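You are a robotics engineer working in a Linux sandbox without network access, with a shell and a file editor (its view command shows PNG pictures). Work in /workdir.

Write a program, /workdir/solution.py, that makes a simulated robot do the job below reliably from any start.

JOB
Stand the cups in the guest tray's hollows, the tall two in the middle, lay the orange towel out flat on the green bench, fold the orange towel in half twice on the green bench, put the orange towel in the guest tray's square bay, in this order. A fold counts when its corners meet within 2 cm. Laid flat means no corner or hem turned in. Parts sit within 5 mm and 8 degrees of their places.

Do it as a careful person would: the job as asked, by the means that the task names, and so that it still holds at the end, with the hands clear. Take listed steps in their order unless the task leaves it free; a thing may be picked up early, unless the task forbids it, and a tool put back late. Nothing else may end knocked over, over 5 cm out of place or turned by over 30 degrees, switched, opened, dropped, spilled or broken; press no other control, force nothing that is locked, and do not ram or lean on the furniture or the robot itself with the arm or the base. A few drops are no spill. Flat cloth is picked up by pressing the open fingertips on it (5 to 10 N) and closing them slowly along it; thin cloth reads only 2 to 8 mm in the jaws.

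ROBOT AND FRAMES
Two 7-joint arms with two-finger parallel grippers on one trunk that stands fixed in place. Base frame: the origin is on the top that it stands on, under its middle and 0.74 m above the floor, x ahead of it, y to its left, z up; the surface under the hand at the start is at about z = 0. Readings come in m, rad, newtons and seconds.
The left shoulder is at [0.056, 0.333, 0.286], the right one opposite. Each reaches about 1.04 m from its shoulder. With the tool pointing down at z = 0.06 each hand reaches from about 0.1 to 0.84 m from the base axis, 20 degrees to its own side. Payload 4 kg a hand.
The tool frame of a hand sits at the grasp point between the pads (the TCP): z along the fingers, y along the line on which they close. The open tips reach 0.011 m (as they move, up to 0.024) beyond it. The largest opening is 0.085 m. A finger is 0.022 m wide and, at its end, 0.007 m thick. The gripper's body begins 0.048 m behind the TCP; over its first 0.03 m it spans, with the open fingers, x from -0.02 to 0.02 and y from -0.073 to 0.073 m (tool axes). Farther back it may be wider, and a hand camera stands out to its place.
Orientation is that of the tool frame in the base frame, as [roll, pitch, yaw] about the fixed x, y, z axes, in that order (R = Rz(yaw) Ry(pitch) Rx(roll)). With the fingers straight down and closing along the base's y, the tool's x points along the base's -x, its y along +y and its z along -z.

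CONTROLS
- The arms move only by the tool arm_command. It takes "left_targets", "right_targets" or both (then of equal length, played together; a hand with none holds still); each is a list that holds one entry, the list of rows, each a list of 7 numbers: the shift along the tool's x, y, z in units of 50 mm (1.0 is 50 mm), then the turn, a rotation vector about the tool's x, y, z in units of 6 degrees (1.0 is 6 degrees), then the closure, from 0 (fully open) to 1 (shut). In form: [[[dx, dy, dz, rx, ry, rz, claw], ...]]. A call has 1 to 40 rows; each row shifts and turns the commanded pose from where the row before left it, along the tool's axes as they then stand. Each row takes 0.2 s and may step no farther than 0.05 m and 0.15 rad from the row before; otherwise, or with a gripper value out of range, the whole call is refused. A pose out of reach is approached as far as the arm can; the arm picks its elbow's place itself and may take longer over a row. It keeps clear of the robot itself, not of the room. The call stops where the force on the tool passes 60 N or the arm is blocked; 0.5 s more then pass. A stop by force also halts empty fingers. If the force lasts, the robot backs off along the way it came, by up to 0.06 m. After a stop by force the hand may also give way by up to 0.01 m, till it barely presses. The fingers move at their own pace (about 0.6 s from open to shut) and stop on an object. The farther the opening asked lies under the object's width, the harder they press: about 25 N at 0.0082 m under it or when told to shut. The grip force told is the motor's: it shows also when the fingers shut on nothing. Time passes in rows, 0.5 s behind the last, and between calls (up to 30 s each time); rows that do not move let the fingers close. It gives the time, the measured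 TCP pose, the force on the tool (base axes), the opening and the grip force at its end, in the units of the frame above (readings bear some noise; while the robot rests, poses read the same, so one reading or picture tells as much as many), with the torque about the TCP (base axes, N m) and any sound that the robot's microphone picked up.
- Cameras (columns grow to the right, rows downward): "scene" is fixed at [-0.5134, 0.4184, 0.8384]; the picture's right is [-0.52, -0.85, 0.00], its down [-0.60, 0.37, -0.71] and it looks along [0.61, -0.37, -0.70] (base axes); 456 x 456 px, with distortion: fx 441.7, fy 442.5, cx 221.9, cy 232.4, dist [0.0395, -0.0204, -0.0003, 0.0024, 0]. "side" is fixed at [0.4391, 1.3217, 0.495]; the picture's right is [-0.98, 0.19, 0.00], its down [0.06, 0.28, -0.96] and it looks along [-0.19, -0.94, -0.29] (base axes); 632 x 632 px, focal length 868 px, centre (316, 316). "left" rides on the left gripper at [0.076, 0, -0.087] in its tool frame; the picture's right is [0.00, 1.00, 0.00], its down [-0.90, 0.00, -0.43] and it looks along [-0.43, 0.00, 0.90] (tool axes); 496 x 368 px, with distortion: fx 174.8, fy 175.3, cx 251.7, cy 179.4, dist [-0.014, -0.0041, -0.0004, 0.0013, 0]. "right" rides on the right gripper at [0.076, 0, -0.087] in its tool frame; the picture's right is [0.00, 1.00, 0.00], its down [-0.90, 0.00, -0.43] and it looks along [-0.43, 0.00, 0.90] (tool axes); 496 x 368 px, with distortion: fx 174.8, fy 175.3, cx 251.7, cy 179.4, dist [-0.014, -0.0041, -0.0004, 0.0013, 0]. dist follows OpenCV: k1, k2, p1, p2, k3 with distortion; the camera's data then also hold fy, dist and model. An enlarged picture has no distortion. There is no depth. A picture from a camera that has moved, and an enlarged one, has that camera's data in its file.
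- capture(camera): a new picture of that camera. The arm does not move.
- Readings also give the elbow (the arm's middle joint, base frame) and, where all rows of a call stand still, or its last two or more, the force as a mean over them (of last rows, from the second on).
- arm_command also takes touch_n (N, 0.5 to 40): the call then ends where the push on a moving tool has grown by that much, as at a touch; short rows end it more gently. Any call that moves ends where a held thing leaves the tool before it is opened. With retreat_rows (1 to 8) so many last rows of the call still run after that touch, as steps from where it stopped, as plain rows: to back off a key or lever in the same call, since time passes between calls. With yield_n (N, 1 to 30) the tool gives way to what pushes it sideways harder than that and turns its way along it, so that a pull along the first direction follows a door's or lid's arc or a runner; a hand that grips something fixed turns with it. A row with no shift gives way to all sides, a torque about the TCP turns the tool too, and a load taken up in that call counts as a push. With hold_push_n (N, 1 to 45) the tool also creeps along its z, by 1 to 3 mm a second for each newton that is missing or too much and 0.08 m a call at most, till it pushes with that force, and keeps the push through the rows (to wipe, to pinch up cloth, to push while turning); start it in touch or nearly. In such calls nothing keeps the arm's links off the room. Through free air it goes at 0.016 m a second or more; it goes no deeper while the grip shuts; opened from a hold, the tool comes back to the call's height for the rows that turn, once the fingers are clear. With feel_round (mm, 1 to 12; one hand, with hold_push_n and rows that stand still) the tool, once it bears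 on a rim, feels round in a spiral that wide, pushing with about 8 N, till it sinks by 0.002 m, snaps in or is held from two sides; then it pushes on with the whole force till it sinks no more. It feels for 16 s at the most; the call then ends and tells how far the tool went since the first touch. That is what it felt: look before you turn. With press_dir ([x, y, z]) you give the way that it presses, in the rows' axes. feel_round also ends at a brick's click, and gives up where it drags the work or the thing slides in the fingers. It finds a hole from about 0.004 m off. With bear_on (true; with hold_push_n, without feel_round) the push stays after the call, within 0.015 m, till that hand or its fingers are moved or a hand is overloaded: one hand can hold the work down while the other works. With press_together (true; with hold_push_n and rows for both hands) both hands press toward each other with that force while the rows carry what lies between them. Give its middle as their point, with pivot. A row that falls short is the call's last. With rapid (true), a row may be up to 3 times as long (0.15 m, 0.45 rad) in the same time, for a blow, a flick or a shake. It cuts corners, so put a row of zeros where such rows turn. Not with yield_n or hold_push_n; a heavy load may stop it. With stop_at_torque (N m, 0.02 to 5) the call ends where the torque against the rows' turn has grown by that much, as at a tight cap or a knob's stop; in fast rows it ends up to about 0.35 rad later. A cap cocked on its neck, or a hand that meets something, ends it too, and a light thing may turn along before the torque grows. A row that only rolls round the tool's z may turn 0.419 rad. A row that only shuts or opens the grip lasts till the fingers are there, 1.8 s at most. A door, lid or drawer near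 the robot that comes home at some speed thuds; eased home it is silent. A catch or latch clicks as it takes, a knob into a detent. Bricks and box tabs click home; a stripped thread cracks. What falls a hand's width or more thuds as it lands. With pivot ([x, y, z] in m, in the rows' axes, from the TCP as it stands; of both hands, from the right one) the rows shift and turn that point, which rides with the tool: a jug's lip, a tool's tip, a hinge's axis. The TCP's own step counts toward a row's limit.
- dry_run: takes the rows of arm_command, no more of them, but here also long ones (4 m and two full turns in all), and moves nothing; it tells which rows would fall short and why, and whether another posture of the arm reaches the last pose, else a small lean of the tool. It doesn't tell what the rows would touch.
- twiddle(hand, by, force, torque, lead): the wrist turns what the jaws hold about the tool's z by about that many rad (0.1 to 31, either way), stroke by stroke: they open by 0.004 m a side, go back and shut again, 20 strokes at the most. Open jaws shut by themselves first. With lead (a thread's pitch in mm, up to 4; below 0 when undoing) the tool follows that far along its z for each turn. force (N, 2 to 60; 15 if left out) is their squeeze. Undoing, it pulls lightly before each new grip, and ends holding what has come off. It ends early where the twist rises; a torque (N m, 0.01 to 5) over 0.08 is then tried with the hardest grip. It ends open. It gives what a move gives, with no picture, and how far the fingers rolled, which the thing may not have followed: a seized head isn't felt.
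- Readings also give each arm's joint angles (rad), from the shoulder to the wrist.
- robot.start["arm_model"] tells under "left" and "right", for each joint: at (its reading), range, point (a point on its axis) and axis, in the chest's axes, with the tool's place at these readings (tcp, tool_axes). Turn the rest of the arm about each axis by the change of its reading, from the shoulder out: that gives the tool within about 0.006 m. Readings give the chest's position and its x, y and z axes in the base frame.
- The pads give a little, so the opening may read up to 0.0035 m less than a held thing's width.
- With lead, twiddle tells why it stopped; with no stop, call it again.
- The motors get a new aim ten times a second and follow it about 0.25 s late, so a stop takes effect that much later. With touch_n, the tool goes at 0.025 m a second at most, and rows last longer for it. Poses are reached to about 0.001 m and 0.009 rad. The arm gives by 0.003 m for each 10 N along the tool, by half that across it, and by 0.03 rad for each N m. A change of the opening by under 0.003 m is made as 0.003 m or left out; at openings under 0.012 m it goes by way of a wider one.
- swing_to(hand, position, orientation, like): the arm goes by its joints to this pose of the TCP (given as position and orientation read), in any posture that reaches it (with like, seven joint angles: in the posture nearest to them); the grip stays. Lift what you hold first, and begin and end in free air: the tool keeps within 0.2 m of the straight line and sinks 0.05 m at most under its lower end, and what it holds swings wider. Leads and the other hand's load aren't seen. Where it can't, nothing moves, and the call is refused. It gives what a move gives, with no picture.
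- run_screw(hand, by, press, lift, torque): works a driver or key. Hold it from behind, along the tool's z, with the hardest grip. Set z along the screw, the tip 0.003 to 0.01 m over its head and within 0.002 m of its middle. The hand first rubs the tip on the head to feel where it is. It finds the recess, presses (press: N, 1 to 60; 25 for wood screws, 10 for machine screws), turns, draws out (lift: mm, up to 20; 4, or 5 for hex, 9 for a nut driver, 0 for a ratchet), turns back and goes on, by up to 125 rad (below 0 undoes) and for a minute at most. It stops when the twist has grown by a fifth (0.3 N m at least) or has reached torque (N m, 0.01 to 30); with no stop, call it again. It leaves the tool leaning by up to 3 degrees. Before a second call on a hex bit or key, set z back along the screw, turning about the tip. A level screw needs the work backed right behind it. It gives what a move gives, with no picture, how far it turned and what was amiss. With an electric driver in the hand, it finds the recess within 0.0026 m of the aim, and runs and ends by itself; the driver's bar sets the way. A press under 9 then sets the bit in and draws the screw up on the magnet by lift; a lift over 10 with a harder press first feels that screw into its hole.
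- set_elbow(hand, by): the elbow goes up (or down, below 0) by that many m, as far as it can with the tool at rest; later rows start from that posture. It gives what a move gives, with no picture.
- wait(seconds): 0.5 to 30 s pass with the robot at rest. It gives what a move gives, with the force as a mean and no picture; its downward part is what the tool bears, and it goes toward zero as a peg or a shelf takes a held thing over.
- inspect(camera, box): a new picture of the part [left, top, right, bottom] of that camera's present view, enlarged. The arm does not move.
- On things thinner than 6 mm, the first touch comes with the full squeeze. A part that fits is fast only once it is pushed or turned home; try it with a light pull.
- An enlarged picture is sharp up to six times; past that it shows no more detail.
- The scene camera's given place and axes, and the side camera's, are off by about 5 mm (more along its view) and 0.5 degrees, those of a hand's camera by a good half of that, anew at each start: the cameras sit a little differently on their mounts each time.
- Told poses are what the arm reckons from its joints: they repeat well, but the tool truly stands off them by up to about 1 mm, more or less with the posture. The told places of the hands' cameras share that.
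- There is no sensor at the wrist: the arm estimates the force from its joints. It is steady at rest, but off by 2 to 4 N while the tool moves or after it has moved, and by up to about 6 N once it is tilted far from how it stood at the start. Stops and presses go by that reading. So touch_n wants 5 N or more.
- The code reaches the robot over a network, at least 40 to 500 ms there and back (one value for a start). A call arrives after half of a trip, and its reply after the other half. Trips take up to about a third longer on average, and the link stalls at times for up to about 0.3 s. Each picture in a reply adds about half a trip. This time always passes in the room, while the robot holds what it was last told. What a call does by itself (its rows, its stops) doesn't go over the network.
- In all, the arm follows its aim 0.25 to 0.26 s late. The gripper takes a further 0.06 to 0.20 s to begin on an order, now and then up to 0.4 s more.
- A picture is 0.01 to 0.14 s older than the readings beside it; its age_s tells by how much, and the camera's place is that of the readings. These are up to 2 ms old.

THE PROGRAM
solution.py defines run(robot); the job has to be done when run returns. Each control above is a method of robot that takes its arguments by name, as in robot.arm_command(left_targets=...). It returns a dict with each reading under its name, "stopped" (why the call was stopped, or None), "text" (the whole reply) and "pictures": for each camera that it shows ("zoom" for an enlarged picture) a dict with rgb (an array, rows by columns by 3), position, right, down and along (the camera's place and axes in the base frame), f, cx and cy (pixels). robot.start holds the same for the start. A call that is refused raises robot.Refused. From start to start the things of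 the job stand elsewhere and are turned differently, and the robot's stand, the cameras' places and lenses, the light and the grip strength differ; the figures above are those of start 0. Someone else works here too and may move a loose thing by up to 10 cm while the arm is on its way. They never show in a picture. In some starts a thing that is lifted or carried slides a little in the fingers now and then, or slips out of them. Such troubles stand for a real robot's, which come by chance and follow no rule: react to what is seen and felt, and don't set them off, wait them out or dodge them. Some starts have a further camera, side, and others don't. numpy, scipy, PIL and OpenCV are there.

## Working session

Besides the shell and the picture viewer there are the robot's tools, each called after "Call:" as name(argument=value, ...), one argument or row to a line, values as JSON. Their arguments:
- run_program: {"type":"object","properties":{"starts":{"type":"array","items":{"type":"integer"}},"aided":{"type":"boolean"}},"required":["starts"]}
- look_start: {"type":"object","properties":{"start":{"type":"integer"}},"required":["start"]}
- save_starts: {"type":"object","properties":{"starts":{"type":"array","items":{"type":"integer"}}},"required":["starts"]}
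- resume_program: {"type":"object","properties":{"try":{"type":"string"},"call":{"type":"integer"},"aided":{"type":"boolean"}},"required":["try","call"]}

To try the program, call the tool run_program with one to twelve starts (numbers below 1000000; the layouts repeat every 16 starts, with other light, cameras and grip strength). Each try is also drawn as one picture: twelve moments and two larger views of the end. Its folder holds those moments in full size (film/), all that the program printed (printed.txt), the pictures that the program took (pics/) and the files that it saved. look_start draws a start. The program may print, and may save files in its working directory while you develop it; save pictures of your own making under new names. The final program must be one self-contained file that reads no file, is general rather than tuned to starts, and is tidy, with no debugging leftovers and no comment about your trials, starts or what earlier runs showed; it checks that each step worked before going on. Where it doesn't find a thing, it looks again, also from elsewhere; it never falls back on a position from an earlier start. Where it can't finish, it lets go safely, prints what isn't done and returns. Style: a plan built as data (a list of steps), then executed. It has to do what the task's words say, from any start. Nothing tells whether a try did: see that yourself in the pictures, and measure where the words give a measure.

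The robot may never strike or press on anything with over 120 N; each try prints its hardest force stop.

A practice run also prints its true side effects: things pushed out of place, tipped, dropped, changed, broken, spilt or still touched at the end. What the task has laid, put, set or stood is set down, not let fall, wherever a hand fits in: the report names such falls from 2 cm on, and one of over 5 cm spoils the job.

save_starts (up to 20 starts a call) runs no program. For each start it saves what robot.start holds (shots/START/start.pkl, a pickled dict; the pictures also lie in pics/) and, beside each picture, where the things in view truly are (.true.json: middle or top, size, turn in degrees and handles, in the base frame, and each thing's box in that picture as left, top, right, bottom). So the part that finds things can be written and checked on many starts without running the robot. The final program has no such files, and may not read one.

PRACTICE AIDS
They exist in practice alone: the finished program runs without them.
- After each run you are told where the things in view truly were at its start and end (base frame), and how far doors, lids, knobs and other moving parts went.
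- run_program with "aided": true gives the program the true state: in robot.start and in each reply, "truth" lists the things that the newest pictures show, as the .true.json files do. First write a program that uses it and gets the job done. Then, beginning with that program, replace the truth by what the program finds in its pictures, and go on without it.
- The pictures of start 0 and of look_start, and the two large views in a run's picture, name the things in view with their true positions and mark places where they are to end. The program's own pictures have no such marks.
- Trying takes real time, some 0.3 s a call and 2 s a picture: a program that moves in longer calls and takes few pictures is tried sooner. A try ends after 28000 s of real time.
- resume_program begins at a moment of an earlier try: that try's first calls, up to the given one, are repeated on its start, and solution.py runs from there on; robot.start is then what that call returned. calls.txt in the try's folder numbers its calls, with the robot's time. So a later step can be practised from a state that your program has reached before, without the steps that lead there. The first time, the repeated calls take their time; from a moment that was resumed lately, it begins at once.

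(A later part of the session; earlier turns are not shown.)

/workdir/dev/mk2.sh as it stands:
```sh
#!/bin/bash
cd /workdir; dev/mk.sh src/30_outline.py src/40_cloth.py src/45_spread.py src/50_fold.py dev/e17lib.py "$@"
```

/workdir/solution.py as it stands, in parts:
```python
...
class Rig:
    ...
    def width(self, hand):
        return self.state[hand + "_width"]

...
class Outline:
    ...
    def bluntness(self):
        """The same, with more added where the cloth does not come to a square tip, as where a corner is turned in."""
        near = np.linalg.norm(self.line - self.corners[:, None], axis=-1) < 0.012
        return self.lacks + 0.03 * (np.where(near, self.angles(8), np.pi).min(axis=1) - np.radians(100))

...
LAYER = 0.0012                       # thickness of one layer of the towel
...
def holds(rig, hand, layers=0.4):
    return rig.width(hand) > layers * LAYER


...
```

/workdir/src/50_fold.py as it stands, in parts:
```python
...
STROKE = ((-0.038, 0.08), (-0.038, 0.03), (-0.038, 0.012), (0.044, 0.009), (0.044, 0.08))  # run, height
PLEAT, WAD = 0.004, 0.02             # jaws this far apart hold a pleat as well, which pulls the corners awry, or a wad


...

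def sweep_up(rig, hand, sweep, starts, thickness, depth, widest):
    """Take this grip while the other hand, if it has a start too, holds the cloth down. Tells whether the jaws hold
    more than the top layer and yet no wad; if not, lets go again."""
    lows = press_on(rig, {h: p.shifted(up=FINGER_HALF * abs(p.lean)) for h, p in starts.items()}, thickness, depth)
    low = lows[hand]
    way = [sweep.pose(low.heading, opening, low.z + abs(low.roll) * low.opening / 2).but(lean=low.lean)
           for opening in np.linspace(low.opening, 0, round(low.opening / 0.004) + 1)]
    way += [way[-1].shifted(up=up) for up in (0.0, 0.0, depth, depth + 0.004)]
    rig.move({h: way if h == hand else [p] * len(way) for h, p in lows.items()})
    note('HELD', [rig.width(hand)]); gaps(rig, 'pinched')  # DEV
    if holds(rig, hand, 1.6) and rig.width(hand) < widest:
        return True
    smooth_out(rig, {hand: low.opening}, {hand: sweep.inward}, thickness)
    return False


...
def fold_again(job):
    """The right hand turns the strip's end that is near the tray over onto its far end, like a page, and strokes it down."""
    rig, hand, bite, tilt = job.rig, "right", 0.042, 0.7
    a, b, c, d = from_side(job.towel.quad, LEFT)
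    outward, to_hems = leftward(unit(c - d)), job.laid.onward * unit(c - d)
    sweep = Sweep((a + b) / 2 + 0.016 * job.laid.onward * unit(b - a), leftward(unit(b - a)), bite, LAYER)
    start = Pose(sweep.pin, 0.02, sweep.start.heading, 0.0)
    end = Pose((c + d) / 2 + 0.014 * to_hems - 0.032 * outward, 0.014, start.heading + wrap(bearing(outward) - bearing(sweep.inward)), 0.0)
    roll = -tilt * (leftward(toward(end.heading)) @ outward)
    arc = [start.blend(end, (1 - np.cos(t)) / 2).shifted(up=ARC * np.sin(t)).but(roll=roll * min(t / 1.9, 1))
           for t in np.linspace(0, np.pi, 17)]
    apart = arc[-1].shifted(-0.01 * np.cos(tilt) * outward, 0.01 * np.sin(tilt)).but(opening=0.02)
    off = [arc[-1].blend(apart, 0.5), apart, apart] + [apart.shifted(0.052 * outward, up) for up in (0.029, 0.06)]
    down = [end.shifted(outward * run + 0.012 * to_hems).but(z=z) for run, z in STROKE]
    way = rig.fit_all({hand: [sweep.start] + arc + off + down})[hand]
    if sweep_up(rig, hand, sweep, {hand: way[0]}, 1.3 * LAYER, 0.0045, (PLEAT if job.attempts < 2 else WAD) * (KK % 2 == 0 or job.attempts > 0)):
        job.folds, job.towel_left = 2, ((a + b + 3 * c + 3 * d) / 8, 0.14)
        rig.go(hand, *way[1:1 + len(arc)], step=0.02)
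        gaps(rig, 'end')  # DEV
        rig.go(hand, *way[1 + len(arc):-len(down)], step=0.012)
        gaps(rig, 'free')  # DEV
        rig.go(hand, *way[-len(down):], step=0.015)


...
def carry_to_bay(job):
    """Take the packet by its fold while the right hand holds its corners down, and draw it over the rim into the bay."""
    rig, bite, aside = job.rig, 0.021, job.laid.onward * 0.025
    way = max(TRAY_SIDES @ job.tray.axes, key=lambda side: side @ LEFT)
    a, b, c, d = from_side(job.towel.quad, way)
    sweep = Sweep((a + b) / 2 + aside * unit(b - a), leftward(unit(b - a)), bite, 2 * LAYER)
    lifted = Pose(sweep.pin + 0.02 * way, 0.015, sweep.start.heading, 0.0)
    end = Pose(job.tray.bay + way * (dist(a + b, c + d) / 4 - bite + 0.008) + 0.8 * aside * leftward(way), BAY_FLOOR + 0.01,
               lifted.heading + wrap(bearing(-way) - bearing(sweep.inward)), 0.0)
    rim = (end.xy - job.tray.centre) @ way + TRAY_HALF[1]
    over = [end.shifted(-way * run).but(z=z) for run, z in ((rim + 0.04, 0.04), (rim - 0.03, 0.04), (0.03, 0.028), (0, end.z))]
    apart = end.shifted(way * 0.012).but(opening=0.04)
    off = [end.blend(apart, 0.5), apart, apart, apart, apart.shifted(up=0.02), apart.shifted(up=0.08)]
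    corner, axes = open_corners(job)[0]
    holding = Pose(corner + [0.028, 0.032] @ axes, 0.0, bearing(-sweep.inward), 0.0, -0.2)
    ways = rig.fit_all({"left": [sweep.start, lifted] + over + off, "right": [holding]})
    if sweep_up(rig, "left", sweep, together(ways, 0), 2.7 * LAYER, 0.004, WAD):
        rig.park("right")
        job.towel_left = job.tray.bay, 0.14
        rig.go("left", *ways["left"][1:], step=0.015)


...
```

```bash
cd /workdir; cat src/40_cloth.py; cat src/60_plan.py; cat dev/mk3.sh; cat dev/short.py
```

```text
# ---------------------------------------------------------------- handling cloth

LAYER = 0.0012                       # thickness of one layer of the towel
STACKS = (LAYER, 0.002, 0.0034)      # of the towel under the fingertips, by the number of its folds
PRESS = 0.003                        # how far under the touch the fingertips aim, for about 6 N
CLOSING = 0.007                      # how far the jaws close in one row of a pinch


def together(ways, index):
    return {h: way[index] for h, way in ways.items()}


def stack_height(job):
    return job.tray.floor(job.towel.centre) + STACKS[job.folds]


def press_on(rig, poses, height, depth=PRESS):
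    """Bring the fingertips down on cloth that they touch about this high over these poses; gives the poses that press on it."""
    rig.approach({h: p.but(z=ABOVE) for h, p in poses.items()})
    rig.move({h: [p.shifted(up=height + above) for above in (0.018, 0.006, -0.0027)] for h, p in poses.items()}, pressing=True)
    return {h: p.but(z=rig.read_pose(h).z - depth) for h, p in poses.items()}


def pinch(rig, grips, stays=None, height=LAYER, lift=0.025):
    """Press the open fingertips on the cloth and close them along it; gives the hands that then hold it firmly.
    `stays` points to each hand's finger that stays in place; without it, both move."""
    rows = round(max(p.opening for p in grips.values()) / CLOSING)
    ways = {}
    for h, start in press_on(rig, grips, height).items():
        shut = (start.shifted(stays[h] * start.opening / 2) if stays else start).but(opening=0.0)
        ways[h] = [start.blend(shut, f) for f in np.linspace(0, 1, rows + 1)] + [shut.shifted(up=up) for up in (PRESS, 0.005, 0.01, lift)]
    rig.move(ways)
    note('HELD', [rig.width(h) for h in grips]); show(rig, 'pinched')  # DEV
    return [h for h in grips if holds(rig, h, 0.85)]


def holds(rig, hand, layers=0.4):
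    return rig.width(hand) > layers * LAYER


def smooth_out(rig, openings, stays=None, height=LAYER):
    """Let go with the fingertips pressed on the cloth, which draws the pinched ridge flat."""
    rows = max(4, round(max(openings.values()) / 0.009))
    ways = {}
    for h, opening in openings.items():
        shut = rig.pose[h].but(z=height - 0.0012, roll=0.0)
        apart = (shut.shifted(-stays[h] * opening / 2) if stays else shut).but(opening=opening)
        ways[h] = rig.eased(h, [shut.blend(apart, f) for f in np.linspace(0, 1, rows + 1)]
                            + [apart.shifted(up=up) for up in (0.002, 0.02, 0.08)])
    rig.move(ways)
    show(rig, 'released')  # DEV


def inner_fingers(grips):
    """For each hand, the way to its finger that is nearer to the other hand."""
    middle = np.mean([p.xy for p in grips.values()], axis=0)
    across = {h: leftward(toward(p.heading)) for h, p in grips.items()}
    return {h: across[h] * np.sign(across[h] @ (middle - p.xy)) for h, p in grips.items()}

# ---------------------------------------------------------------- the plan

class Job:
    """The robot, and what it knows of the things."""

    def __init__(self, robot):
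        self.rig = Rig(robot)
        self.tray = None
        self.seated, self.loose = [], []
        self.towel = None            # its outline at the last look
        self.towel_left = None       # middle and half size of the square that it was left in
        self.folds = 0
        self.laid = None
        self.tips = []               # of its corners, for each place where they are to meet
        self.missed = []             # places where a pinch caught nothing
        self.passes = self.idle = 0
        self.most_seen = 0.0
        self.attempts = 0            # made at the present step
        self.looks = set()           # those that still hold

    @property
    def work(self):
        """The place on the bench, beside the tray, where the towel is laid out."""
        return np.array([min(0.43, self.tray.centre[0] + 0.04), min(0.0, self.tray.centre[1] - 0.31)])

    def allows(self, grip):
        """Whether a pinch may be tried here."""
        has_room = self.tray.in_bay(grip.xy, -0.028) or not self.tray.covers(grip.xy, 0.03)
        return has_room and all(dist(grip.xy, place) > 0.009 for place in self.missed)


@dataclass(frozen=True)
class Step:
    name: str
    looks: tuple                     # take in the things
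    done: Callable                   # whether they are as the step is to leave them
    act: Callable                    # makes one attempt
    tries: int
    ready: Callable = None           # whether an attempt can start from them
    redo: bool = False               # if it fails, the towel is laid flat anew
    needed: bool = True              # the later steps can't do without it


CUPS, TOWEL, CORNERS = (look_at_cups,), (look_at_towel,), (look_at_towel, look_at_corners)
LAY_FLAT = Step("lay the towel flat", TOWEL, lies_flat, flatten, 12)
CENTRE = Step("slide the towel to the middle of the bay", TOWEL, lies_square, slide_to_middle, 3, lies_in_bay, needed=False)
PLAN = [
    Step("stand the cups in the tray", CUPS, cups_are_seated, seat_a_cup, 12),
    LAY_FLAT,
    Step("fold the towel in half", TOWEL, folded_once, fold_once, 3, lies_flat, redo=True),
    Step("bring the first fold's corners together", CORNERS, corners_meet, mend_corner, 1, folded_once, redo=True, needed=False),
    Step("fold the towel in half again", TOWEL, folded_twice, fold_again, 4, folded_once, redo=True),
    Step("bring the second fold's corners together", CORNERS, corners_meet, mend_corner, 2, folded_twice, redo=True, needed=False),
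    Step("put the towel in the tray's bay", (look_at_bay, look_at_towel), lies_in_bay, carry_to_bay, 4, waits_on_bench, redo=True),
    CENTRE,
    Step("bring its corners together in the bay", CORNERS, corners_meet, mend_corner, 4, lies_in_bay, redo=True, needed=False),
    CENTRE,
    Step("see that the cups still stand in the tray", CUPS, cups_are_seated, seat_a_cup, 3),
]
REDOS = 1


def recover(rig):
    """After a move that went wrong: open the hands, raise them and bring the arms to their usual posture."""
    for h in HANDS:
        try:
            apart = rig.pose[h].but(opening=min(rig.width(h) + 0.016, MAX_OPENING))
            if apart.z < HOVER - 0.005:
                rig.go(h, apart, apart, apart, apart.drawn_back(HOVER))
            rig.unwind(h)
        except Trouble as trouble:
            print(f"clearing the {h} hand: {trouble}")


def carry_out(job, step):
    """Look and act till the step is done; tells whether it is."""
    for attempts in range(step.tries + 1):
        job.attempts = attempts
        try:
            for look in step.looks:
                if look not in job.looks:
                    look(job)
                    job.looks.add(look)
            if step.done(job):
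                return True
            if attempts == step.tries or step.ready and not step.ready(job):
                return False
            job.looks.clear()
            step.act(job)
        except Trouble as trouble:
            print(f"{step.name}: {trouble}")
            note('TROUBLE', step.name, trouble)  # DEV
            job.looks.clear()
            recover(job.rig)
    return False


def run(robot):
    job = Job(robot)
    recover(job.rig)
    index, redos, failed = 0, REDOS, []
    while index < len(PLAN):
        step = PLAN[index]
        if carry_out(job, step):
            note('DONE', step.name)  # DEV
            index, failed = index + 1, [other for other in failed if other is not step]
        elif step.redo and redos:
            print(f"could not {step.name}; starting over with the towel")
            note('RESTART', step.name)  # DEV
            index, redos, failed = PLAN.index(LAY_FLAT), redos - 1, []
        elif not step.needed:
            index, failed = index + 1, failed + [step]
        else:
            break
    recover(job.rig)
    left = dict.fromkeys(step.name for step in failed + PLAN[index:])
    print("not done: " + "; ".join(left) if left else "done")
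#!/bin/bash
cd /workdir; dev/mk.sh src/[2-6]*.py "$@" dev/devtail.py; python3 -m pyflakes solution.py 2>/dev/null

LAY_FLAT=replace(LAY_FLAT,tries=5); REDOS=0
PLAN[:]=[Step("tray",(look_at_bay,),lambda job:True,None,0),LAY_FLAT,PLAN[2],PLAN[4],replace(PLAN[6],looks=TOWEL,tries=2)]
```

```bash
cd /workdir; cat dev/f2b.py; python3 dev/f2b.py 070 071 072 073 2>&1 | tail -70; cat src/48_corners.py
```

```text
import sys,re,ast,glob,numpy as np
def G(l):
    m=re.match(r'GAPS (\S+) along (\[.*?\]) across (\[.*?\]) (\S+) (\S+) z (\[.*?\])',l)
    return np.array([-np.array(ast.literal_eval(m[3])),ast.literal_eval(m[2]),ast.literal_eval(m[6])]).T,m[5]
R=[]
for d in [d for r in sys.argv[1].split(',') for d in sorted(glob.glob(f'/workdir/runs/{r}_*'))]:
    L=open(d+'/log.txt').read().split('\n'); st=False; n=0
    for i,l in enumerate(L):
        if l.startswith('GAPS 1'): last,top=G(l); st=True; size=L[i+1][5:]
        if st and l.startswith('HELD') and L[i+1].startswith('GAPS pinched') and n==0:
            st=False; n+=1; s=np.argsort(last[:,1]); lo,hi=[p[np.argsort(last[p,2],kind='stable')] for p in (s[:2],s[2:])]
            C,t2=G(L[i+1]); T=[x for x in L[i-5:i] if x.startswith('  t')][-2:]
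            P=[1000*np.array(ast.literal_eval(re.search(r'r (\[.*?\])',x)[1])) for x in T]; g=re.findall(r' g([\d.]+)',T[1])[1]
            w=ast.literal_eval(l[5:])[0]; F=re.findall(r'F(\[.*?\])',T[0])[1]
            R.append((w,f"{d.split('/')[-1][:3]} {d.split('start')[1]:>3} w{w*1e4:.0f} g{g:>5} low {last[hi[0],1]-P[1][1]:.1f} up {last[hi[1],1]-P[1][1]:.1f} upz {last[hi[1],2]} far {P[1][1]-last[lo[0],1]:.1f} dx {abs(last[hi[0],0]-P[1][0]):.1f} {abs(last[hi[1],0]-P[1][0]):.1f} z {P[0][2]:.1f} {P[1][2]:.1f} F{F} pz {C[hi[0],2]} {C[hi[1],2]} top {t2}"))
for w,r in sorted(R): print(r)
070 234 w27 g 40.6 low 42.0 up 35.0 upz 4 far 235.0 dx 42.3 45.3 z 20.5 28.3 F[-1.9,-1.1,4.9] pz 11 31 top 0.032
070 233 w28 g 28.0 low 43.3 up 38.3 upz 3 far 233.7 dx 45.9 46.9 z 21.4 29.2 F[-2.8,-0.9,7.0] pz 7 30 top 0.031
070 238 w28 g 27.1 low 40.7 up 36.7 upz 12 far 234.3 dx 45.9 44.9 z 20.7 28.9 F[-1.0,-0.4,4.1] pz 10 33 top 0.033
070 227 w29 g 27.2 low 41.9 up 34.9 upz 7 far 234.1 dx 49.5 46.5 z 20.9 28.1 F[0.9,0.2,7.0] pz 6 30 top 0.031
070 230 w29 g 43.1 low 40.6 up 37.6 upz 7 far 235.4 dx 46.7 48.7 z 21.0 29.0 F[-0.5,-0.5,4.9] pz 9 32 top 0.032
070 235 w31 g  8.1 low 42.6 up 38.6 upz 2 far 233.4 dx 42.4 47.4 z 20.7 28.5 F[-1.4,-1.9,5.3] pz 9 30 top 0.03
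070 231 w32 g 14.3 low 38.6 up 35.6 upz 2 far 234.4 dx 42.5 48.5 z 20.4 28.7 F[0.1,-0.5,4.9] pz 16 33 top 0.033
070 232 w32 g 20.4 low 41.9 up 36.9 upz 2 far 235.1 dx 45.2 46.2 z 20.7 28.9 F[-0.3,1.0,6.1] pz 10 32 top 0.032
070 237 w32 g 23.1 low 43.4 up 34.4 upz 12 far 233.6 dx 46.5 44.5 z 20.8 28.9 F[-0.5,0.8,4.8] pz 6 33 top 0.033
070 228 w44 g 37.7 low 42.4 up 40.4 upz 9 far 234.6 dx 46.4 44.4 z 20.9 29.7 F[0.4,1.2,5.3] pz 6 37 top 0.037
070 224 w46 g 12.9 low 37.6 up 39.6 upz 1 far 234.4 dx 43.5 39.5 z 20.9 30.3 F[0.1,-2.9,6.3] pz 43 22 top 0.043
070 229 w48 g 29.5 low 42.3 up 37.3 upz 13 far 234.7 dx 41.1 43.1 z 20.7 31.2 F[-0.5,0.6,6.8] pz 17 28 top 0.031

# ---------------------------------------------------------------- seeing where a folded towel's corners meet

TIP_CELL, TIP_CELLS = 0.00025, 260   # the views in which tips are sought: size of a cell, cells to each side
CORNER_VIEWS = ((0.0, -0.04), (-0.5, 0.07), (0.0, 0.07), (0.5, 0.07))  # turn from the diagonal, distance outside


def from_side(quad, way):
    """The quad's corners, starting with those of the side that faces this way."""
    return np.roll(quad, -np.argmax((quad + np.roll(quad, -1, 0)) @ way), 0)


def open_corners(job):
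    """The corners of the folded towel at which its own corners meet, each with the two axes that lead inward."""
    a, b, c, d = from_side(job.towel.quad, -job.laid.onward * AHEAD)
    along = unit(b - a + c - d)
    corners = [(a, np.array([along, leftward(along)])), (b, np.array([-along, leftward(along)]))]
    return sorted(corners, key=lambda corner: corner[0] @ LEFT)[:3 - job.folds]


def corner_pictures(rig, corner, axes, floor):
    """Enlarged pictures of a corner, from above and from aslant outside."""
    inward, pictures = bearing(axes.sum(axis=0)), []
    for turn, outside in CORNER_VIEWS:
        pose = Pose(corner - outside * toward(inward + turn), 0.075, inward + turn)
        fits = [fit for fit in rig.fits("left", [pose]) if np.cos(fit[1][0].heading - inward) > 0]
        if fits:
            pose = min(fits, key=lambda fit: fit[0])[1][0]
            if pictures and abs(pose.heading - rig.pose["left"].heading) < 2:
                rig.go("left", pose)
            else:
                rig.approach({"left": pose})
            pictures.append(rig.close_up(square(corner + 0.02 * toward(inward), 0.045, floor + 0.008)))
    if len(pictures) < 2:
        raise Trouble("the camera does not get to the towel's corner")
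    return pictures


def tip_scores(picture, corner, axes, z):
    """For each cell of a view on the plane at height z, how clearly two hems run inward from it along these axes."""
    steps = TIP_CELL * np.arange(-TIP_CELLS, TIP_CELLS + 1)
    rgb, seen = picture.sample(at_height(corner + np.stack(np.meshgrid(steps, steps, indexing="ij"), axis=-1) @ axes, z))
    rgb = cv2.GaussianBlur(rgb, (0, 0), 1.2)
    light, red = np.log(rgb[..., 0] + 20), redness(rgb)
    cloth = np.clip((red - np.median(red[340:420, 340:420]) + 0.2) / 0.1, 0, 1) * seen
    rays = []
    for axis in (0, 1):
        rise = np.tanh(np.gradient(light, axis=axis) / TIP_CELL / 80) * np.roll(cloth, -3, axis)
        border = np.tanh(6 * np.gradient(cv2.GaussianBlur(cloth, (0, 0), 1), axis=axis))
        hem = np.float32(np.where(border > 0.3, np.maximum(border, rise), rise))
        kernels = []
        for slope in np.linspace(-0.5, 0.5, 7):
            kernel = np.zeros((81, 81), np.float32)
            run = np.arange(2, 26)
            kernel[40 + np.round(slope * run).astype(int), 40 + run] = 1 / len(run)
            kernels.append(kernel.T if axis else kernel)
        rays.append(np.max([cv2.filter2D(hem, -1, kernel) for kernel in kernels], axis=0))
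    return np.minimum(*rays)


def see_tips(pictures, corner, axes, floor):
    """The places, along these axes and over the floor, where all pictures show a tip of cloth."""
    z = floor + 0.008
    grid = 0.001 * np.stack(np.meshgrid(np.arange(-20, 41), np.arange(-20, 41), np.arange(0, 34), indexing="ij"), axis=-1)
    places = np.concatenate([corner + grid[..., :2] @ axes, floor + grid[..., 2:]], axis=-1)
    scores = []
    for picture in pictures:
        rays = places - picture.position
        cells = ((picture.position + rays * (z - picture.position[2]) / rays[..., 2:])[..., :2] - corner) @ axes.T / TIP_CELL
        field = ndimage.maximum_filter(tip_scores(picture, corner, axes, z), 5)
        scores.append(ndimage.map_coordinates(cv2.GaussianBlur(field, (0, 0), 1.5), np.moveaxis(cells + TIP_CELLS, -1, 0), order=1))
    score = np.mean(scores, axis=0)
    peaks = (score == ndimage.maximum_filter(score, (5, 5, 9))) & (score > np.where(grid[..., 2] < 0.008, 0.82, 0.9))
    peaks[[0, -1]] = peaks[:, [0, -1]] = False
    LAST[:] = [(round(float(v), 2), np.round(1000 * g).astype(int).tolist()) for v, g in sorted(zip(score[peaks], grid[peaks]), key=lambda p: -p[0])]  # DEV
    tips = grid[peaks][np.argsort(-score[peaks])[:4]]
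    return tips[np.argsort(tips[:, 2])]


def with_lowest(tips):
    """These tips, after that of the lowest layer, which the others mostly hide."""
    if not len(tips):
        return np.zeros((1, 3))
    return np.vstack([[tips[0, 0] - max(tips[:, 0].min() - 0.004, 0), tips[0, 1], 0.0025], tips])


def look_at_corners(job):
    """Take the tips of the towel's corners, at each place where they are to meet."""
    floor, job.tips = job.tray.floor(job.towel.centre), []
    for corner, axes in open_corners(job):
        pictures = corner_pictures(job.rig, corner, axes, floor)
        job.tips.append(with_lowest(see_tips(pictures, corner, axes, floor)))
        seen_tips(job, pictures, corner, axes, floor)  # DEV


def gap_between(tips):
    return np.linalg.norm(tips[:, None] - tips, axis=-1).max()


def gaps_at_corners(job):
    """How far the tips are apart at each place. Where none lies high enough to be the top one, that one may be
    turned in, and the gap has no bound till the corner has been combed."""
    lowest_top = 0.0 if job.folds == 1 or job.attempts else 0.008
    return [gap_between(tips) if tips[-1, 2] > lowest_top else np.inf for tips in job.tips]


def corners_meet(job):
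    """Whether the tips are together, and no overhanging top hides the lower ones. The margin for the error of sight
    shrinks with each mend."""
    overhangs = job.folds == 2 and not has_size(job.towel, TOWEL_SIDE / 2, TOWEL_SIDE / 2, 0.016)
    return not overhangs and max(gaps_at_corners(job)) < 0.0185 + 0.0015 * min(job.attempts, 2)
LAST = []  # DEV
```

```bash
cd /workdir; cat src/45_spread.py; cat src/30_outline.py
```

```text
# ---------------------------------------------------------------- laying the towel flat

PINCH = 0.035                        # opening of the jaws for a pinch of one layer
HANG = 0.305                         # height from which the towel hangs free by an edge
HANG_BY_CORNER = 0.41
LAYING = ((0.0, 0.275), (0.02, 0.254), (0.085, 0.236), (0.135, 0.19), (0.28, 0.043), (0.29, 0.03))  # run, height
LANDING = ((0.0, 0.0, 0.02), (-0.004, 0.012, 0.002), (0.04, 0.0, 0.002))  # onward, inward, height


def spots_near(outline, index, heading):
    """Grips near a tip of the outline that have cloth under and between both fingers, with their costs."""
    pad = np.array(list(product((-0.009, -0.003, 0.003, 0.009), (PINCH / 2 + 0.002, PINCH / 2 + 0.008))))
    between = np.array(list(product((-0.009, 0, 0.009), np.linspace(-PINCH / 2, PINCH / 2, 7))))
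    offsets = 0.003 * np.array(list(product(range(-18, 19), repeat=2)))
    places = outline.line[index] + offsets[np.argsort(np.linalg.norm(offsets, axis=1))]
    spots = []
    for turn in np.radians(range(-75, 76, 15)):
        axes = np.array([toward(heading + turn), leftward(toward(heading + turn))])
        covered = [outline.cover(places[:, None] + part @ axes) for part in (between, pad, -pad)]
        good = places[(covered[0] > 0.95) & (covered[1] > 0.7) & (covered[2] > 0.7)]
        spots += [(dist(place, outline.line[index]) + 0.006 * abs(turn), Pose(place, 0.0, heading + turn, PINCH))
                  for place in good[:41:40]]
    return sorted(spots, key=lambda spot: spot[0])


@dataclass
class Edge:
    """An edge of the towel to lift it by: the outline's points at its ends, by hand."""
    outline: Outline
    ends: dict
    inward: np.ndarray
    clean: bool

    @property
    def middle(self):
        return self.outline.line[list(self.ends.values())].mean(axis=0)

    @property
    def along(self):
        return unit(self.outline.line[self.ends["left"]] - self.outline.line[self.ends["right"]])

    @property
    def heading(self):
        return bearing(self.along) - np.pi / 2

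    @property
    def onward(self):
        """Whether the edge gets laid away from the robot (1) or toward it (-1), so that the same face stays up."""
        return -np.sign(self.inward @ toward(self.heading))

    def spots(self, hand):
        if not self.clean:
            return spots_near(self.outline, self.ends[hand], self.heading)
        end, along = self.outline.line[self.ends[hand]], -SIDE[hand] * self.along
        return [(deeper, Pose(end + (0.025 + deeper) * along + (0.012 + deeper / 2) * self.inward, 0.0, self.heading, PINCH))
                for deeper in (0.0, 0.009, 0.018)]

    def way(self, hand, grip, centre):
        """The poses of one hand: pinch, turn the edge square to the robot, hang, lay down."""
        half = dist(*self.outline.line[list(self.ends.values())]) / 2 - 0.04
        start = centre - [0.2 if self.onward > 0 else -0.165, 0]
        across = leftward(toward(grip.heading))
        shut = grip.shifted(-SIDE[hand] * np.sign(across @ self.along) * across * self.clean * PINCH / 2).but(opening=0.0)
        turning = [Pose((1 - f) * self.middle + f * start + SIDE[hand] * half * leftward(toward((1 - f) * self.heading)),
                        0.11 + f * (HANG - 0.11), grip.heading - f * self.heading, 0.0, (1 - f) * grip.lean)
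                   for f in np.linspace(0, 1, 4)]
        return [grip, shut] + turning + [turning[-1].shifted([self.onward * run, 0]).but(z=z) for run, z in LAYING]


@dataclass
class Laid:
    """What the hands know of the edge that they laid down last."""
    middle: np.ndarray
    onward: float
    trusted: bool                    # it was a single hem, and laying it once more is worth a try

    def is_same(self, edge):
        return dist(edge.middle, self.middle) < 0.07


def likely_edges(outline, laid):
    """The outline's edges, those first that most likely are one hem from corner to corner."""
    edges = []
    for cost, clean, first, last in rank_edges(outline):
        a, b = outline.line[first], outline.line[last]
        ends = dict(zip(("right", "left"), sorted((first, last), key=lambda i: bearing(outline.line[i] + [0.1, 0]))))
        edge = Edge(outline, ends, leftward(unit(b - a)), clean)
        if laid and laid.is_same(edge):
            cost += -0.01 if laid.trusted else 0.04
        edges.append((cost + 0.003 * edge.clean * abs(edge.heading), edge))
    return [edge for _, edge in sorted(edges, key=lambda pair: pair[0])]


def held_apart(ways, span):
    """These ways, with the hands so far apart from the lift on."""
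    middles = [(p.xy + q.xy) / 2 for p, q in zip(*ways.values())]
    return {h: way[:2] + [p.but(xy=m + span / 2 * unit(p.xy - m)) for p, m in zip(way[2:], middles[2:])] for h, way in ways.items()}


def plan_spread(rig, edge, centre, allowed):
    """The cheapest pair of ways for this edge that keeps the arms apart, or None."""
    choices = {h: [] for h in HANDS}
    for h in HANDS:
        spots = [spot for spot in edge.spots(h) if allowed(spot[1])][:10]
        for (cost, grip), lean in product(spots, (0, 0.12, -0.12, 0.24, -0.24)):
            choices[h] += [(cost + 0.04 * effort, way) for effort, way in rig.fits(h, edge.way(h, grip.but(lean=lean), centre))]
    slack = 0.006 if edge.clean else -0.008
    return rig.easiest_pair(choices, lambda ways: held_apart(ways, dist(ways["left"][1].xy, ways["right"][1].xy) + slack))


def spread(job, edge, ways):
    """Lift the towel by both ends of an edge, draw that edge taut and lay the towel down, dragging it out."""
    rig, grips = job.rig, together(ways, 0)
    holding = pinch(rig, grips, inner_fingers(grips) if edge.clean else None)
    if len(holding) < 2:
        job.missed += [grips[h].xy for h in HANDS if h not in holding]
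        return smooth_out(rig, {h: 0.04 for h in HANDS}, inner_fingers(grips))
    hem = edge.clean and max(rig.width(h) for h in HANDS) < 2.3 * LAYER
    job.towel_left = job.work, 0.2
    again = job.laid is not None and job.laid.is_same(edge)
    landing = (ways["left"][-1].xy + ways["right"][-1].xy) / 2 + 0.055 * edge.onward * AHEAD
    job.missed, job.laid = [], Laid(landing, edge.onward, hem and not again)
    rig.move({h: way[2:6] for h, way in ways.items()}, step=0.035)
    show(rig, 'hang')  # DEV
    taut = (rig.force("right") - rig.force("left"))[1] / 2 > 2.5
    if not (edge.clean or taut) and all(rig.width(h) > LAYER for h in HANDS):
        rig.move({h: way[5:6] for h, way in held_apart(ways, 0.29).items()}, step=0.003, touch_n=6)
        ways = held_apart(ways, dist(rig.pose["left"].xy, rig.pose["right"].xy) - 0.002)
        note('SPAN', dist(rig.pose["left"].xy, rig.pose["right"].xy))  # DEV
    holding = [h for h in HANDS if holds(rig, h)]
    if len(holding) == 2:
        rig.move({h: rig.eased(h, way[6:]) for h, way in ways.items()}, step=0.025)
        rig.move({h: rig.eased(h, [way[-1].shifted([edge.onward * onward, -SIDE[h] * inward]).but(z=z) for onward, inward, z in LANDING])
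                  for h, way in ways.items()}, step=0.008)
        smooth_out(rig, {h: PINCH for h in HANDS}, inner_fingers(rig.pose))
    elif holding:
        job.laid, hand = None, holding[0]
        rig.park(OTHER[hand])
        rig.go(hand, *rig.eased(hand, held_apart(ways, 0.12)[hand][6:]), step=0.025)
        smooth_out(rig, {hand: PINCH})


def hang_out(job, tips):
    """Lift the towel by its top layer at one of these tips, so that it falls open, and lay it down at length."""
    rig, towel = job.rig, job.towel
    for index, hand in product(tips, ("right", "left")):
        outward = -towel.inward(index)
        spots = [spot for _, spot in spots_near(towel, index, bearing(outward) + np.pi / 2) if job.allows(spot)]
        if not spots:
            continue
        grip = spots[0].but(opening=PINCH - 0.004)
        shut = grip.but(opening=0.0)
        hanging = shut.but(xy=job.work - 0.2 * AHEAD, z=HANG_BY_CORNER, heading=grip.heading - wrap(bearing(outward)))
        laying = ((0.02, 0.36), (0.08, 0.32), (0.35, 0.016), (0.37, 0.006))
        way = rig.fit(hand, [grip, shut.but(z=0.2), shut.blend(hanging, 0.5).but(xy=job.work, z=0.36), hanging]
                      + [hanging.shifted(run * AHEAD).but(z=z) for run, z in laying])
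        if way:
            break
    else:
        raise Trouble("no hand gets to a corner of the towel")
    height = job.tray.floor(grip.xy) + STACKS[job.folds]
    if not pinch(rig, {hand: way[0]}, height=height):
        job.missed.append(grip.xy)
        return smooth_out(rig, {hand: PINCH}, height=height)
    job.missed, job.laid, job.towel_left = [], None, (job.work, 0.22)
    job.folds, job.most_seen = 0, 0.0
    rig.go(hand, *way[1:], step=0.03)
    smooth_out(rig, {hand: PINCH})


def lies_flat(job):
    """Whether the towel shows its full square. The more it has been handled, the more waviness is let pass."""
    towel, slack = job.towel, min(max(job.passes - 4, 0) / 5, 1.0)
    return (not job.folds and towel.area > 0.072 - 0.0015 * slack and towel.bluntness.max() < 0.02 + 0.003 * slack
            and towel.sides.min() > 0.256 - 0.004 * slack)


def flatten(job):
    """One go at the towel: spread it by an edge or, where it is folded or that gets no further, hang it out by a corner."""
    towel = job.towel
    if job.folds or job.tray.covers(towel.line, 0.0).mean() > 0.25:
        job.passes = 0
        corner = open_corners(job)[0][0] if job.folds else job.work - LEFT
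        note('HANGOUT')  # DEV
        return hang_out(job, sorted(towel.tips(), key=lambda index: dist(towel.line[index], corner)))
    job.passes += 1
    job.idle = 0 if towel.area > min(job.most_seen + 0.003, 0.07) else job.idle + 1
    job.most_seen = max(job.most_seen, towel.area)
    for edge in likely_edges(towel, job.laid) if job.idle < 3 or job.missed else []:
        ways = plan_spread(job.rig, edge, job.work, job.allows)
        if ways:
            seen_plan(job, edge, ways)  # DEV
            return spread(job, edge, ways)
    note('HANGOUT')  # DEV
    hang_out(job, sorted(towel.tips(), key=towel.angles(14).item))

# ---------------------------------------------------------------- seeing the towel

TOWEL_SIDE = 0.275


class Outline:
    """The towel's outline on a top view, counter-clockwise in steps of 2 mm."""

    def __init__(self, view, mask):
        self.view, self.mask = view, mask
        self.area = mask.sum() * view.cell ** 2
        self.centre = view.grid[mask].mean(axis=0)
        self.whole = not (ndimage.binary_dilation(mask, iterations=3) & ~ndimage.binary_erosion(view.seen)).any()
        contours, _ = cv2.findContours(mask.astype(np.uint8), cv2.RETR_EXTERNAL, cv2.CHAIN_APPROX_NONE)
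        line = view.place(max(contours, key=len)[:, 0, ::-1])
        if cv2.contourArea(line.astype(np.float32), True) < 0:
            line = line[::-1]
        line = ndimage.gaussian_filter1d(line, 1.0, axis=0, mode="wrap")
        line = np.vstack([line, line[:1]])
        run = np.concatenate([[0], np.cumsum(np.linalg.norm(np.diff(line, axis=0), axis=1))])
        self.line = np.stack([np.interp(np.arange(0, run[-1], 0.002), run, line[:, k]) for k in (0, 1)], axis=1)

    def angles(self, steps):
        """The inner angle at each point of the outline, between the points so many steps before and after."""
        ahead, behind = np.roll(self.line, -steps, 0) - self.line, np.roll(self.line, steps, 0) - self.line
        return (np.arctan2(behind[:, 1], behind[:, 0]) - np.arctan2(ahead[:, 1], ahead[:, 0])) % (2 * np.pi)

    def tips(self):
        """Indices of the points where the outline comes to a tip."""
        angle = (self.angles(7) + self.angles(14)) / 2
        sharpest = ndimage.minimum_filter1d(angle, 21, mode="wrap")
        return np.flatnonzero((angle == sharpest) & (angle < np.radians(140)))

    def near(self, index, steps):
        return np.arange(index - steps, index + steps + 1) % len(self.line)

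    def inward(self, index):
        return unit(self.line[self.near(index, 16)].mean(axis=0) - self.line[index])

    def doubt(self, index):
        """How much a tip looks like the end of a fold and not like a corner: round, and thick enough to cast a shadow."""
        points = self.line[self.near(index, 10)]
        normals = np.array([-leftward(unit(v)) for v in points[4:] - points[:-4]])
        light = np.log(self.view.rgb.sum(axis=-1) + 10)
        beside, beyond = (self.view.value(light, points[2:-2] + out * normals).mean() for out in (0.004, 0.025))
        return 0.04 * max(self.angles(5)[self.near(index, 2)].min() - np.radians(108), 0) + 0.1 * (beyond - beside)

    def stretch(self, first, last):
        return self.line[np.arange(first, first + (last - first) % len(self.line) + 1) % len(self.line)]

    @cached_property
    def quad(self):
        return fit_quad(self.line)

    @cached_property
    def corners(self):
        """The points of the outline that are nearest to the quad's corners."""
        return self.line[np.linalg.norm(self.line[:, None] - self.quad, axis=-1).argmin(axis=0)]

    @property
    def sides(self):
        return np.linalg.norm(np.roll(self.corners, -1, 0) - self.corners, axis=1)

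    @property
    def lacks(self):
        """For each corner of the quad, how far short of it the cloth ends."""
        return np.linalg.norm(self.corners - self.quad, axis=1)

    @property
    def bluntness(self):
        """The same, with more added where the cloth does not come to a square tip, as where a corner is turned in."""
        near = np.linalg.norm(self.line - self.corners[:, None], axis=-1) < 0.012
        return self.lacks + 0.03 * (np.where(near, self.angles(8), np.pi).min(axis=1) - np.radians(100))

    def cover(self, points):
        """The share of each row of points that lies on cloth."""
        return self.view.value(self.mask, points).mean(axis=-1)


def find_towel(view, tray):
    """The outline of the largest orange patch on the bench or the tray, or None. The wood is near that colour, so over
    the tray only a full orange counts."""
    strong = opened((view.red > 0.45) & (view.yellow > 0.1) & view.seen, max(1, round(0.004 / view.cell)))
    weak = (view.red > 0.24) & (view.yellow > -0.05) & view.seen
    wood = tray.covers(view.grid, 0.012)
    weak &= ~wood | (ndimage.binary_dilation(strong, disc(max(1, round(0.003 / view.cell)))) & (view.red > 0.42))
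    ground = wood | (np.abs(view.red - view.yellow) < 0.12) & (np.abs(view.red) < 0.12)
    labels, count = ndimage.label(opened(weak, 1))
    seeds = np.bincount(labels[strong], minlength=count + 1)[1:] * view.cell ** 2
    for label in 1 + np.argsort(-seeds)[:np.sum(seeds > 0.003)]:
        mask = ndimage.binary_fill_holes(labels == label)
        round_it = (cv2.dilate(np.uint8(mask), disc(round(0.015 / view.cell))) > 0) & ~mask & view.seen
        if ground[round_it].mean() > 0.4:
            return Outline(view, mask)
    return None


TOWEL_VANTAGES = ((0.42, -0.12), (0.4, 0.15), (0.35, -0.35), (0.25, -0.05), (0.45, 0.4))


def towel_from(job, spot, half, z):
    """The towel's outline in an enlarged picture round this spot, or None."""
    job.rig.look_from(np.array([min(spot[0] + 0.02, 0.5), max(spot[1], -0.15)]), 0.33, 0.7)
    picture = job.rig.close_up(square(spot, half, 0.0))
    towel = find_towel(TopView(picture, spot, half + 0.03, z), job.tray)
    if towel and towel.area < 0.035 and not job.folds:
        return find_towel(TopView(picture, spot, half + 0.03, 0.012), job.tray)
    return towel


def look_at_towel(job):
    """Take the towel's whole outline: where it was left, or else wherever it is found."""
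    z = 0.002 + 0.002 * job.folds
    for spot, half in [job.towel_left] * bool(job.towel_left) + [(np.array(spot), 0.32) for spot in TOWEL_VANTAGES]:
        towel = towel_from(job, spot, half, z)
        for _ in range(2):
            if towel and (half > 0.25 or not towel.whole):
                half = 0.2
                towel = towel_from(job, towel.centre, half, z)
        if towel and towel.whole:
            job.towel, job.towel_left = towel, (towel.centre, 0.2)
            seen_towel(job)  # DEV
            return
    raise Trouble("the towel is nowhere to be seen")


def rank_edges(outline):
    """Pairs of tips that may be the two ends of one hem: how doubtful that is, whether the edge between them is
    clean (straight, of full length and square at its ends), and the two tips."""
    tips, angle = outline.tips(), outline.angles(14)
    doubts = {index: outline.doubt(index) for index in tips}
    for first, last in permutations(tips, 2):
        a, b = outline.line[first], outline.line[last]
        between, span = outline.stretch(first, last), dist(a, b)
        if span < 0.15 or 0.002 * len(between) > 1.6 * span:
            continue
        inward = (between - a) @ leftward(unit(b - a))
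        dip, bulge = np.maximum(inward, 0).mean(), np.maximum(-inward, 0).mean()
        short, long = max(TOWEL_SIDE - span, 0), max(span - TOWEL_SIDE - 0.008, 0)
        blunt = np.maximum(angle[[first, last]] - np.radians(95), 0).sum()
        clean = 3 * dip + 0.5 * bulge + 0.4 * short + 2 * long + 0.03 * blunt < 0.012 and span > 0.25
        yield 4 * dip + 0.08 * bulge + 0.1 * short + 0.7 * long + doubts[first] + doubts[last], clean, first, last


def fit_quad(line):
    """The four corners, counter-clockwise, where straight lines along an outline's four sides meet."""
    corners = cv2.boxPoints(cv2.minAreaRect((1000 * line).astype(np.float32))).astype(float) / 1000
    if cv2.contourArea(corners.astype(np.float32), True) < 0:
        corners = corners[::-1]
    for band in (0.03, 0.012, 0.006):
        sides = []
        for a, b in zip(corners, np.roll(corners, -1, 0)):
            along = (line - a) @ unit(b - a) / dist(a, b)
            near = line[(along > 0.12) & (along < 0.88) & (np.abs((line - a) @ leftward(unit(b - a))) < band)]
            if len(near) < 10:
                near = np.array([a, b])
            dx, dy, x, y = cv2.fitLine((1000 * near).astype(np.float32), cv2.DIST_L1, 0, 0.01, 0.001).ravel()
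            sides.append([-dy, dx, (dx * y - dy * x) / 1000])
        sides = np.array(sides, float)
        corners = np.array([np.linalg.lstsq(sides[[k - 1, k], :2], sides[[k - 1, k], 2], rcond=None)[0] for k in range(4)])
    return corners
```

```bash
cd /workdir; cp -r src dev/src_v73; python3 - <<'E'
import re
p='src/50_fold.py'; s=open(p).read()
s=s.replace('''PLEAT, WAD = 0.004, 0.02             # jaws this far apart hold a pleat as well, which pulls the corners awry, or a wad
''','''WAD = 0.02                           # jaws this far apart hold a wad
''')
s=s.replace('def sweep_up(rig, hand, sweep, starts, thickness, depth, widest):','def sweep_up(rig, hand, sweep, starts, thickness, depth, layers):')
s=s.replace('''    more than the top layer and yet no wad; if not, lets go again."""''','''    more than so many layers and yet no wad; if not, lets go again."""''')
s=s.replace('if holds(rig, hand, 1.6) and rig.width(hand) < widest:','if holds(rig, hand, layers) and rig.width(hand) < WAD:')
s=s.replace('job.rig, "right", 0.042, 0.7','job.rig, "right", 0.038, 0.7')
s=s.replace('- 0.032 * outward, 0.014,','- (bite - 0.01) * outward, 0.014,')
s=s.replace('(PLEAT if job.attempts < 2 else WAD) * (KK % 2 == 0 or job.attempts > 0))','1.6)')
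s=s.replace('2.7 * LAYER, 0.004, WAD)','2.7 * LAYER, 0.004, 2.5 if job.attempts < 2 else 1.6)')
open(p,'w').write(s)
p='src/45_spread.py'; s=open(p).read()
s=s.replace('''    towel, slack = job.towel, min(max(job.passes - 4, 0) / 5, 1.0)
    return (not job.folds and towel.area > 0.072 - 0.0015 * slack and towel.bluntness.max() < 0.02 + 0.003 * slack
''','''    towel, slack = job.towel, min(max(job.passes - 4, 0) / 5, 1.0)
    return (not job.folds and towel.area > 0.072 - 0.0015 * slack and towel.bluntness.max() < 0.02 + 0.005 * slack
''')
open(p,'w').write(s)
E
grep -n "HELD" runs/07[23]*/log.txt | awk -F: '{print $3}' | head -0; python3 dev/carry.py 072,073 2>&1 | tail -30; dev/mk3.sh dev/xlib.py dev/short.py; grep -n "KK" solution.py | head
```

```text
072 256 w2 [0.0027] [0.0036] x 482 low [0, -3] rel [[-1, 0], [0, 0], [1, 0]] top 0.02 0.024 F [-0.2,0.2,5.3] z 0.0243 g 36.4 gap 16->16
072 257 w2 [0.0029] [0.0061] x 475 low [-2, -6] rel [[-1, 0], [-1, 0], [1, 1]] top 0.019 0.022 F [-1.3,1.8,4.7] z 0.0264 g 3.3 gap 15->14
072 258 w2 [0.0027] [0.0041] x 485 low [1, -4] rel [[-1, -1], [-1, -1], [0, 0]] top 0.02 0.021 F [-1.7,-1.1,7.9] z 0.0258 g 31.8 gap 16->13
072 259 w2 [0.0063] [0.0019] x 481 low [-8, -16] rel [[-1, -1], [0, -1], [15, 20]] top 0.018 0.022 F [0.2,1.1,3.5] z 0.0245 g 18.3 gap 11->39
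072 259 w2 [0.0063] [0.0019] x 471 low [-1, -6] rel [[0, 0], [0, -1], [0, -1]] top 0.02 0.02 F [-1.1,1.5,5.4] z 0.0249 g 16.9 gap 39->41
072 259 w2 [0.0063] [0.0019] x 469 low [-1, -6] rel [[-1, 0], [0, 0], [0, 0]] top 0.019 0.019 F [-0.5,1.5,3.8] z 0.0245 g 17.9 gap 41->42
072 259 w2 [0.0063] [0.0022] x 466 low [0, -5] rel [[0, -1], [0, -2], [-1, 0]] top 0.018 0.019 F [-0.4,1.3,5.3] z 0.0247 g 11.9 gap 42->43
072 259 w2 [0.0041] [0.0041] x 376 low [0, -1] rel [[0, 0], [0, -1], [-2, 4]] top 0.025 0.034 F [-0.4,0.9,4.1] z 0.0252 g 40.8 gap 25->30
072 261 w2 [0.0029] [0.0019] x 483 low [-9, -13] rel [[1, 0], [-4, 5], [3, 15]] top 0.017 0.037 F [0.1,1.3,4.4] z 0.0246 g 28.0 gap 14->27
072 261 w2 [0.0029] [0.0024] x 471 low [0, -8] rel [[-1, 0], [0, -1], [1, 0]] top 0.02 0.028 F [0.4,1.6,3.9] z 0.0247 g 8.4 gap 27->32
072 262 w2 [0.0029] [0.0041] x 459 low [0, -4] rel [[1, -1], [1, -1], [17, 15]] top 0.019 0.031 F [1.0,-0.3,5.9] z 0.0249 g 8.7 gap 11->26
072 263 w2 [0.0043] [0.0036] x 379 low [2, -4] rel [[0, 0], [0, -1], [0, -1]] top 0.019 0.027 F [-1.3,0.5,6.0] z 0.0252 g 37.9 gap 24->24
072 264 w2 [0.003] [0.0041] x 480 low [3, -3] rel [[0, -1], [0, -1], [2, -1]] top 0.022 0.022 F [0.2,-1.2,7.9] z 0.0253 g 29.9 gap 17->15
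072 265 w2 [0.0029] [0.004]  x 463 low [-1, -5] rel [[1, 0], [1, 0], [2, 1]] top 0.018 0.026 F [-0.5,-1.8,7.0] z 0.0249 g 30.4 gap 11->9
072 266 w2 [0.0027] [0.0041] x 482 low [0, -5] rel [[0, -1], [0, -1], [1, 0]] top 0.021 0.022 F [-0.8,0.5,7.6] z 0.0247 g 32.3 gap 12->10
072 267 w2 [0.0031] [0.0043] x 379 low [-4, -2] rel [[3, -4], [3, -3], [3, -4]] top 0.022 0.027 F [-0.1,-1.2,4.9] z 0.0248 g 26.2 gap 38->38
072 268 w2 [0.0033] [0.0059] x 485 low [-4, -9] rel [[-1, 0], [0, 0], [2, 3]] top 0.022 0.022 F [-1.3,0.8,6.3] z 0.0239 g 9.2 gap 16->9
073 272 w2 [0.0032] [0.0023] x 482 low [0, 1] rel [[1, -1], [0, -1], [0, 0]] top 0.019 0.03 F [-0.6,0.6,6.2] z 0.0245 g 10.2 gap 12->28
073 276 w2 [0.0029] [0.0036] x 481 low [0, 0] rel [[0, -1], [0, -1], [-1, 1]] top 0.02 0.025 F [-2.8,3.0,4.7] z 0.0245 g 43.5 gap 14->14
073 278 w2 [0.0028] [0.0039] x 462 low [0, 0] rel [[0, 0], [0, 0], [0, 1]] top 0.023 0.024 F [-3.2,-0.3,4.7] z 0.0252 g 33.8 gap 12->10
073 279 w2 [0.0036] [0.0039] x 484 low [0, 0] rel [[1, 0], [0, -1], [-1, 0]] top 0.03 0.038 F [-0.7,0.1,4.4] z 0.0248 g 27.0 gap 28->31
073 282 w2 [0.0032] [0.0041] x 482 low [0, 0] rel [[1, 0], [0, 0], [1, 2]] top 0.022 0.02 F [-2.1,1.7,5.7] z 0.0245 g 37.5 gap 20->14
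529:try: KK=int(os.getcwd().split('start')[-1])
530:except Exception: KK=0
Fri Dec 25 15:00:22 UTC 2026
```

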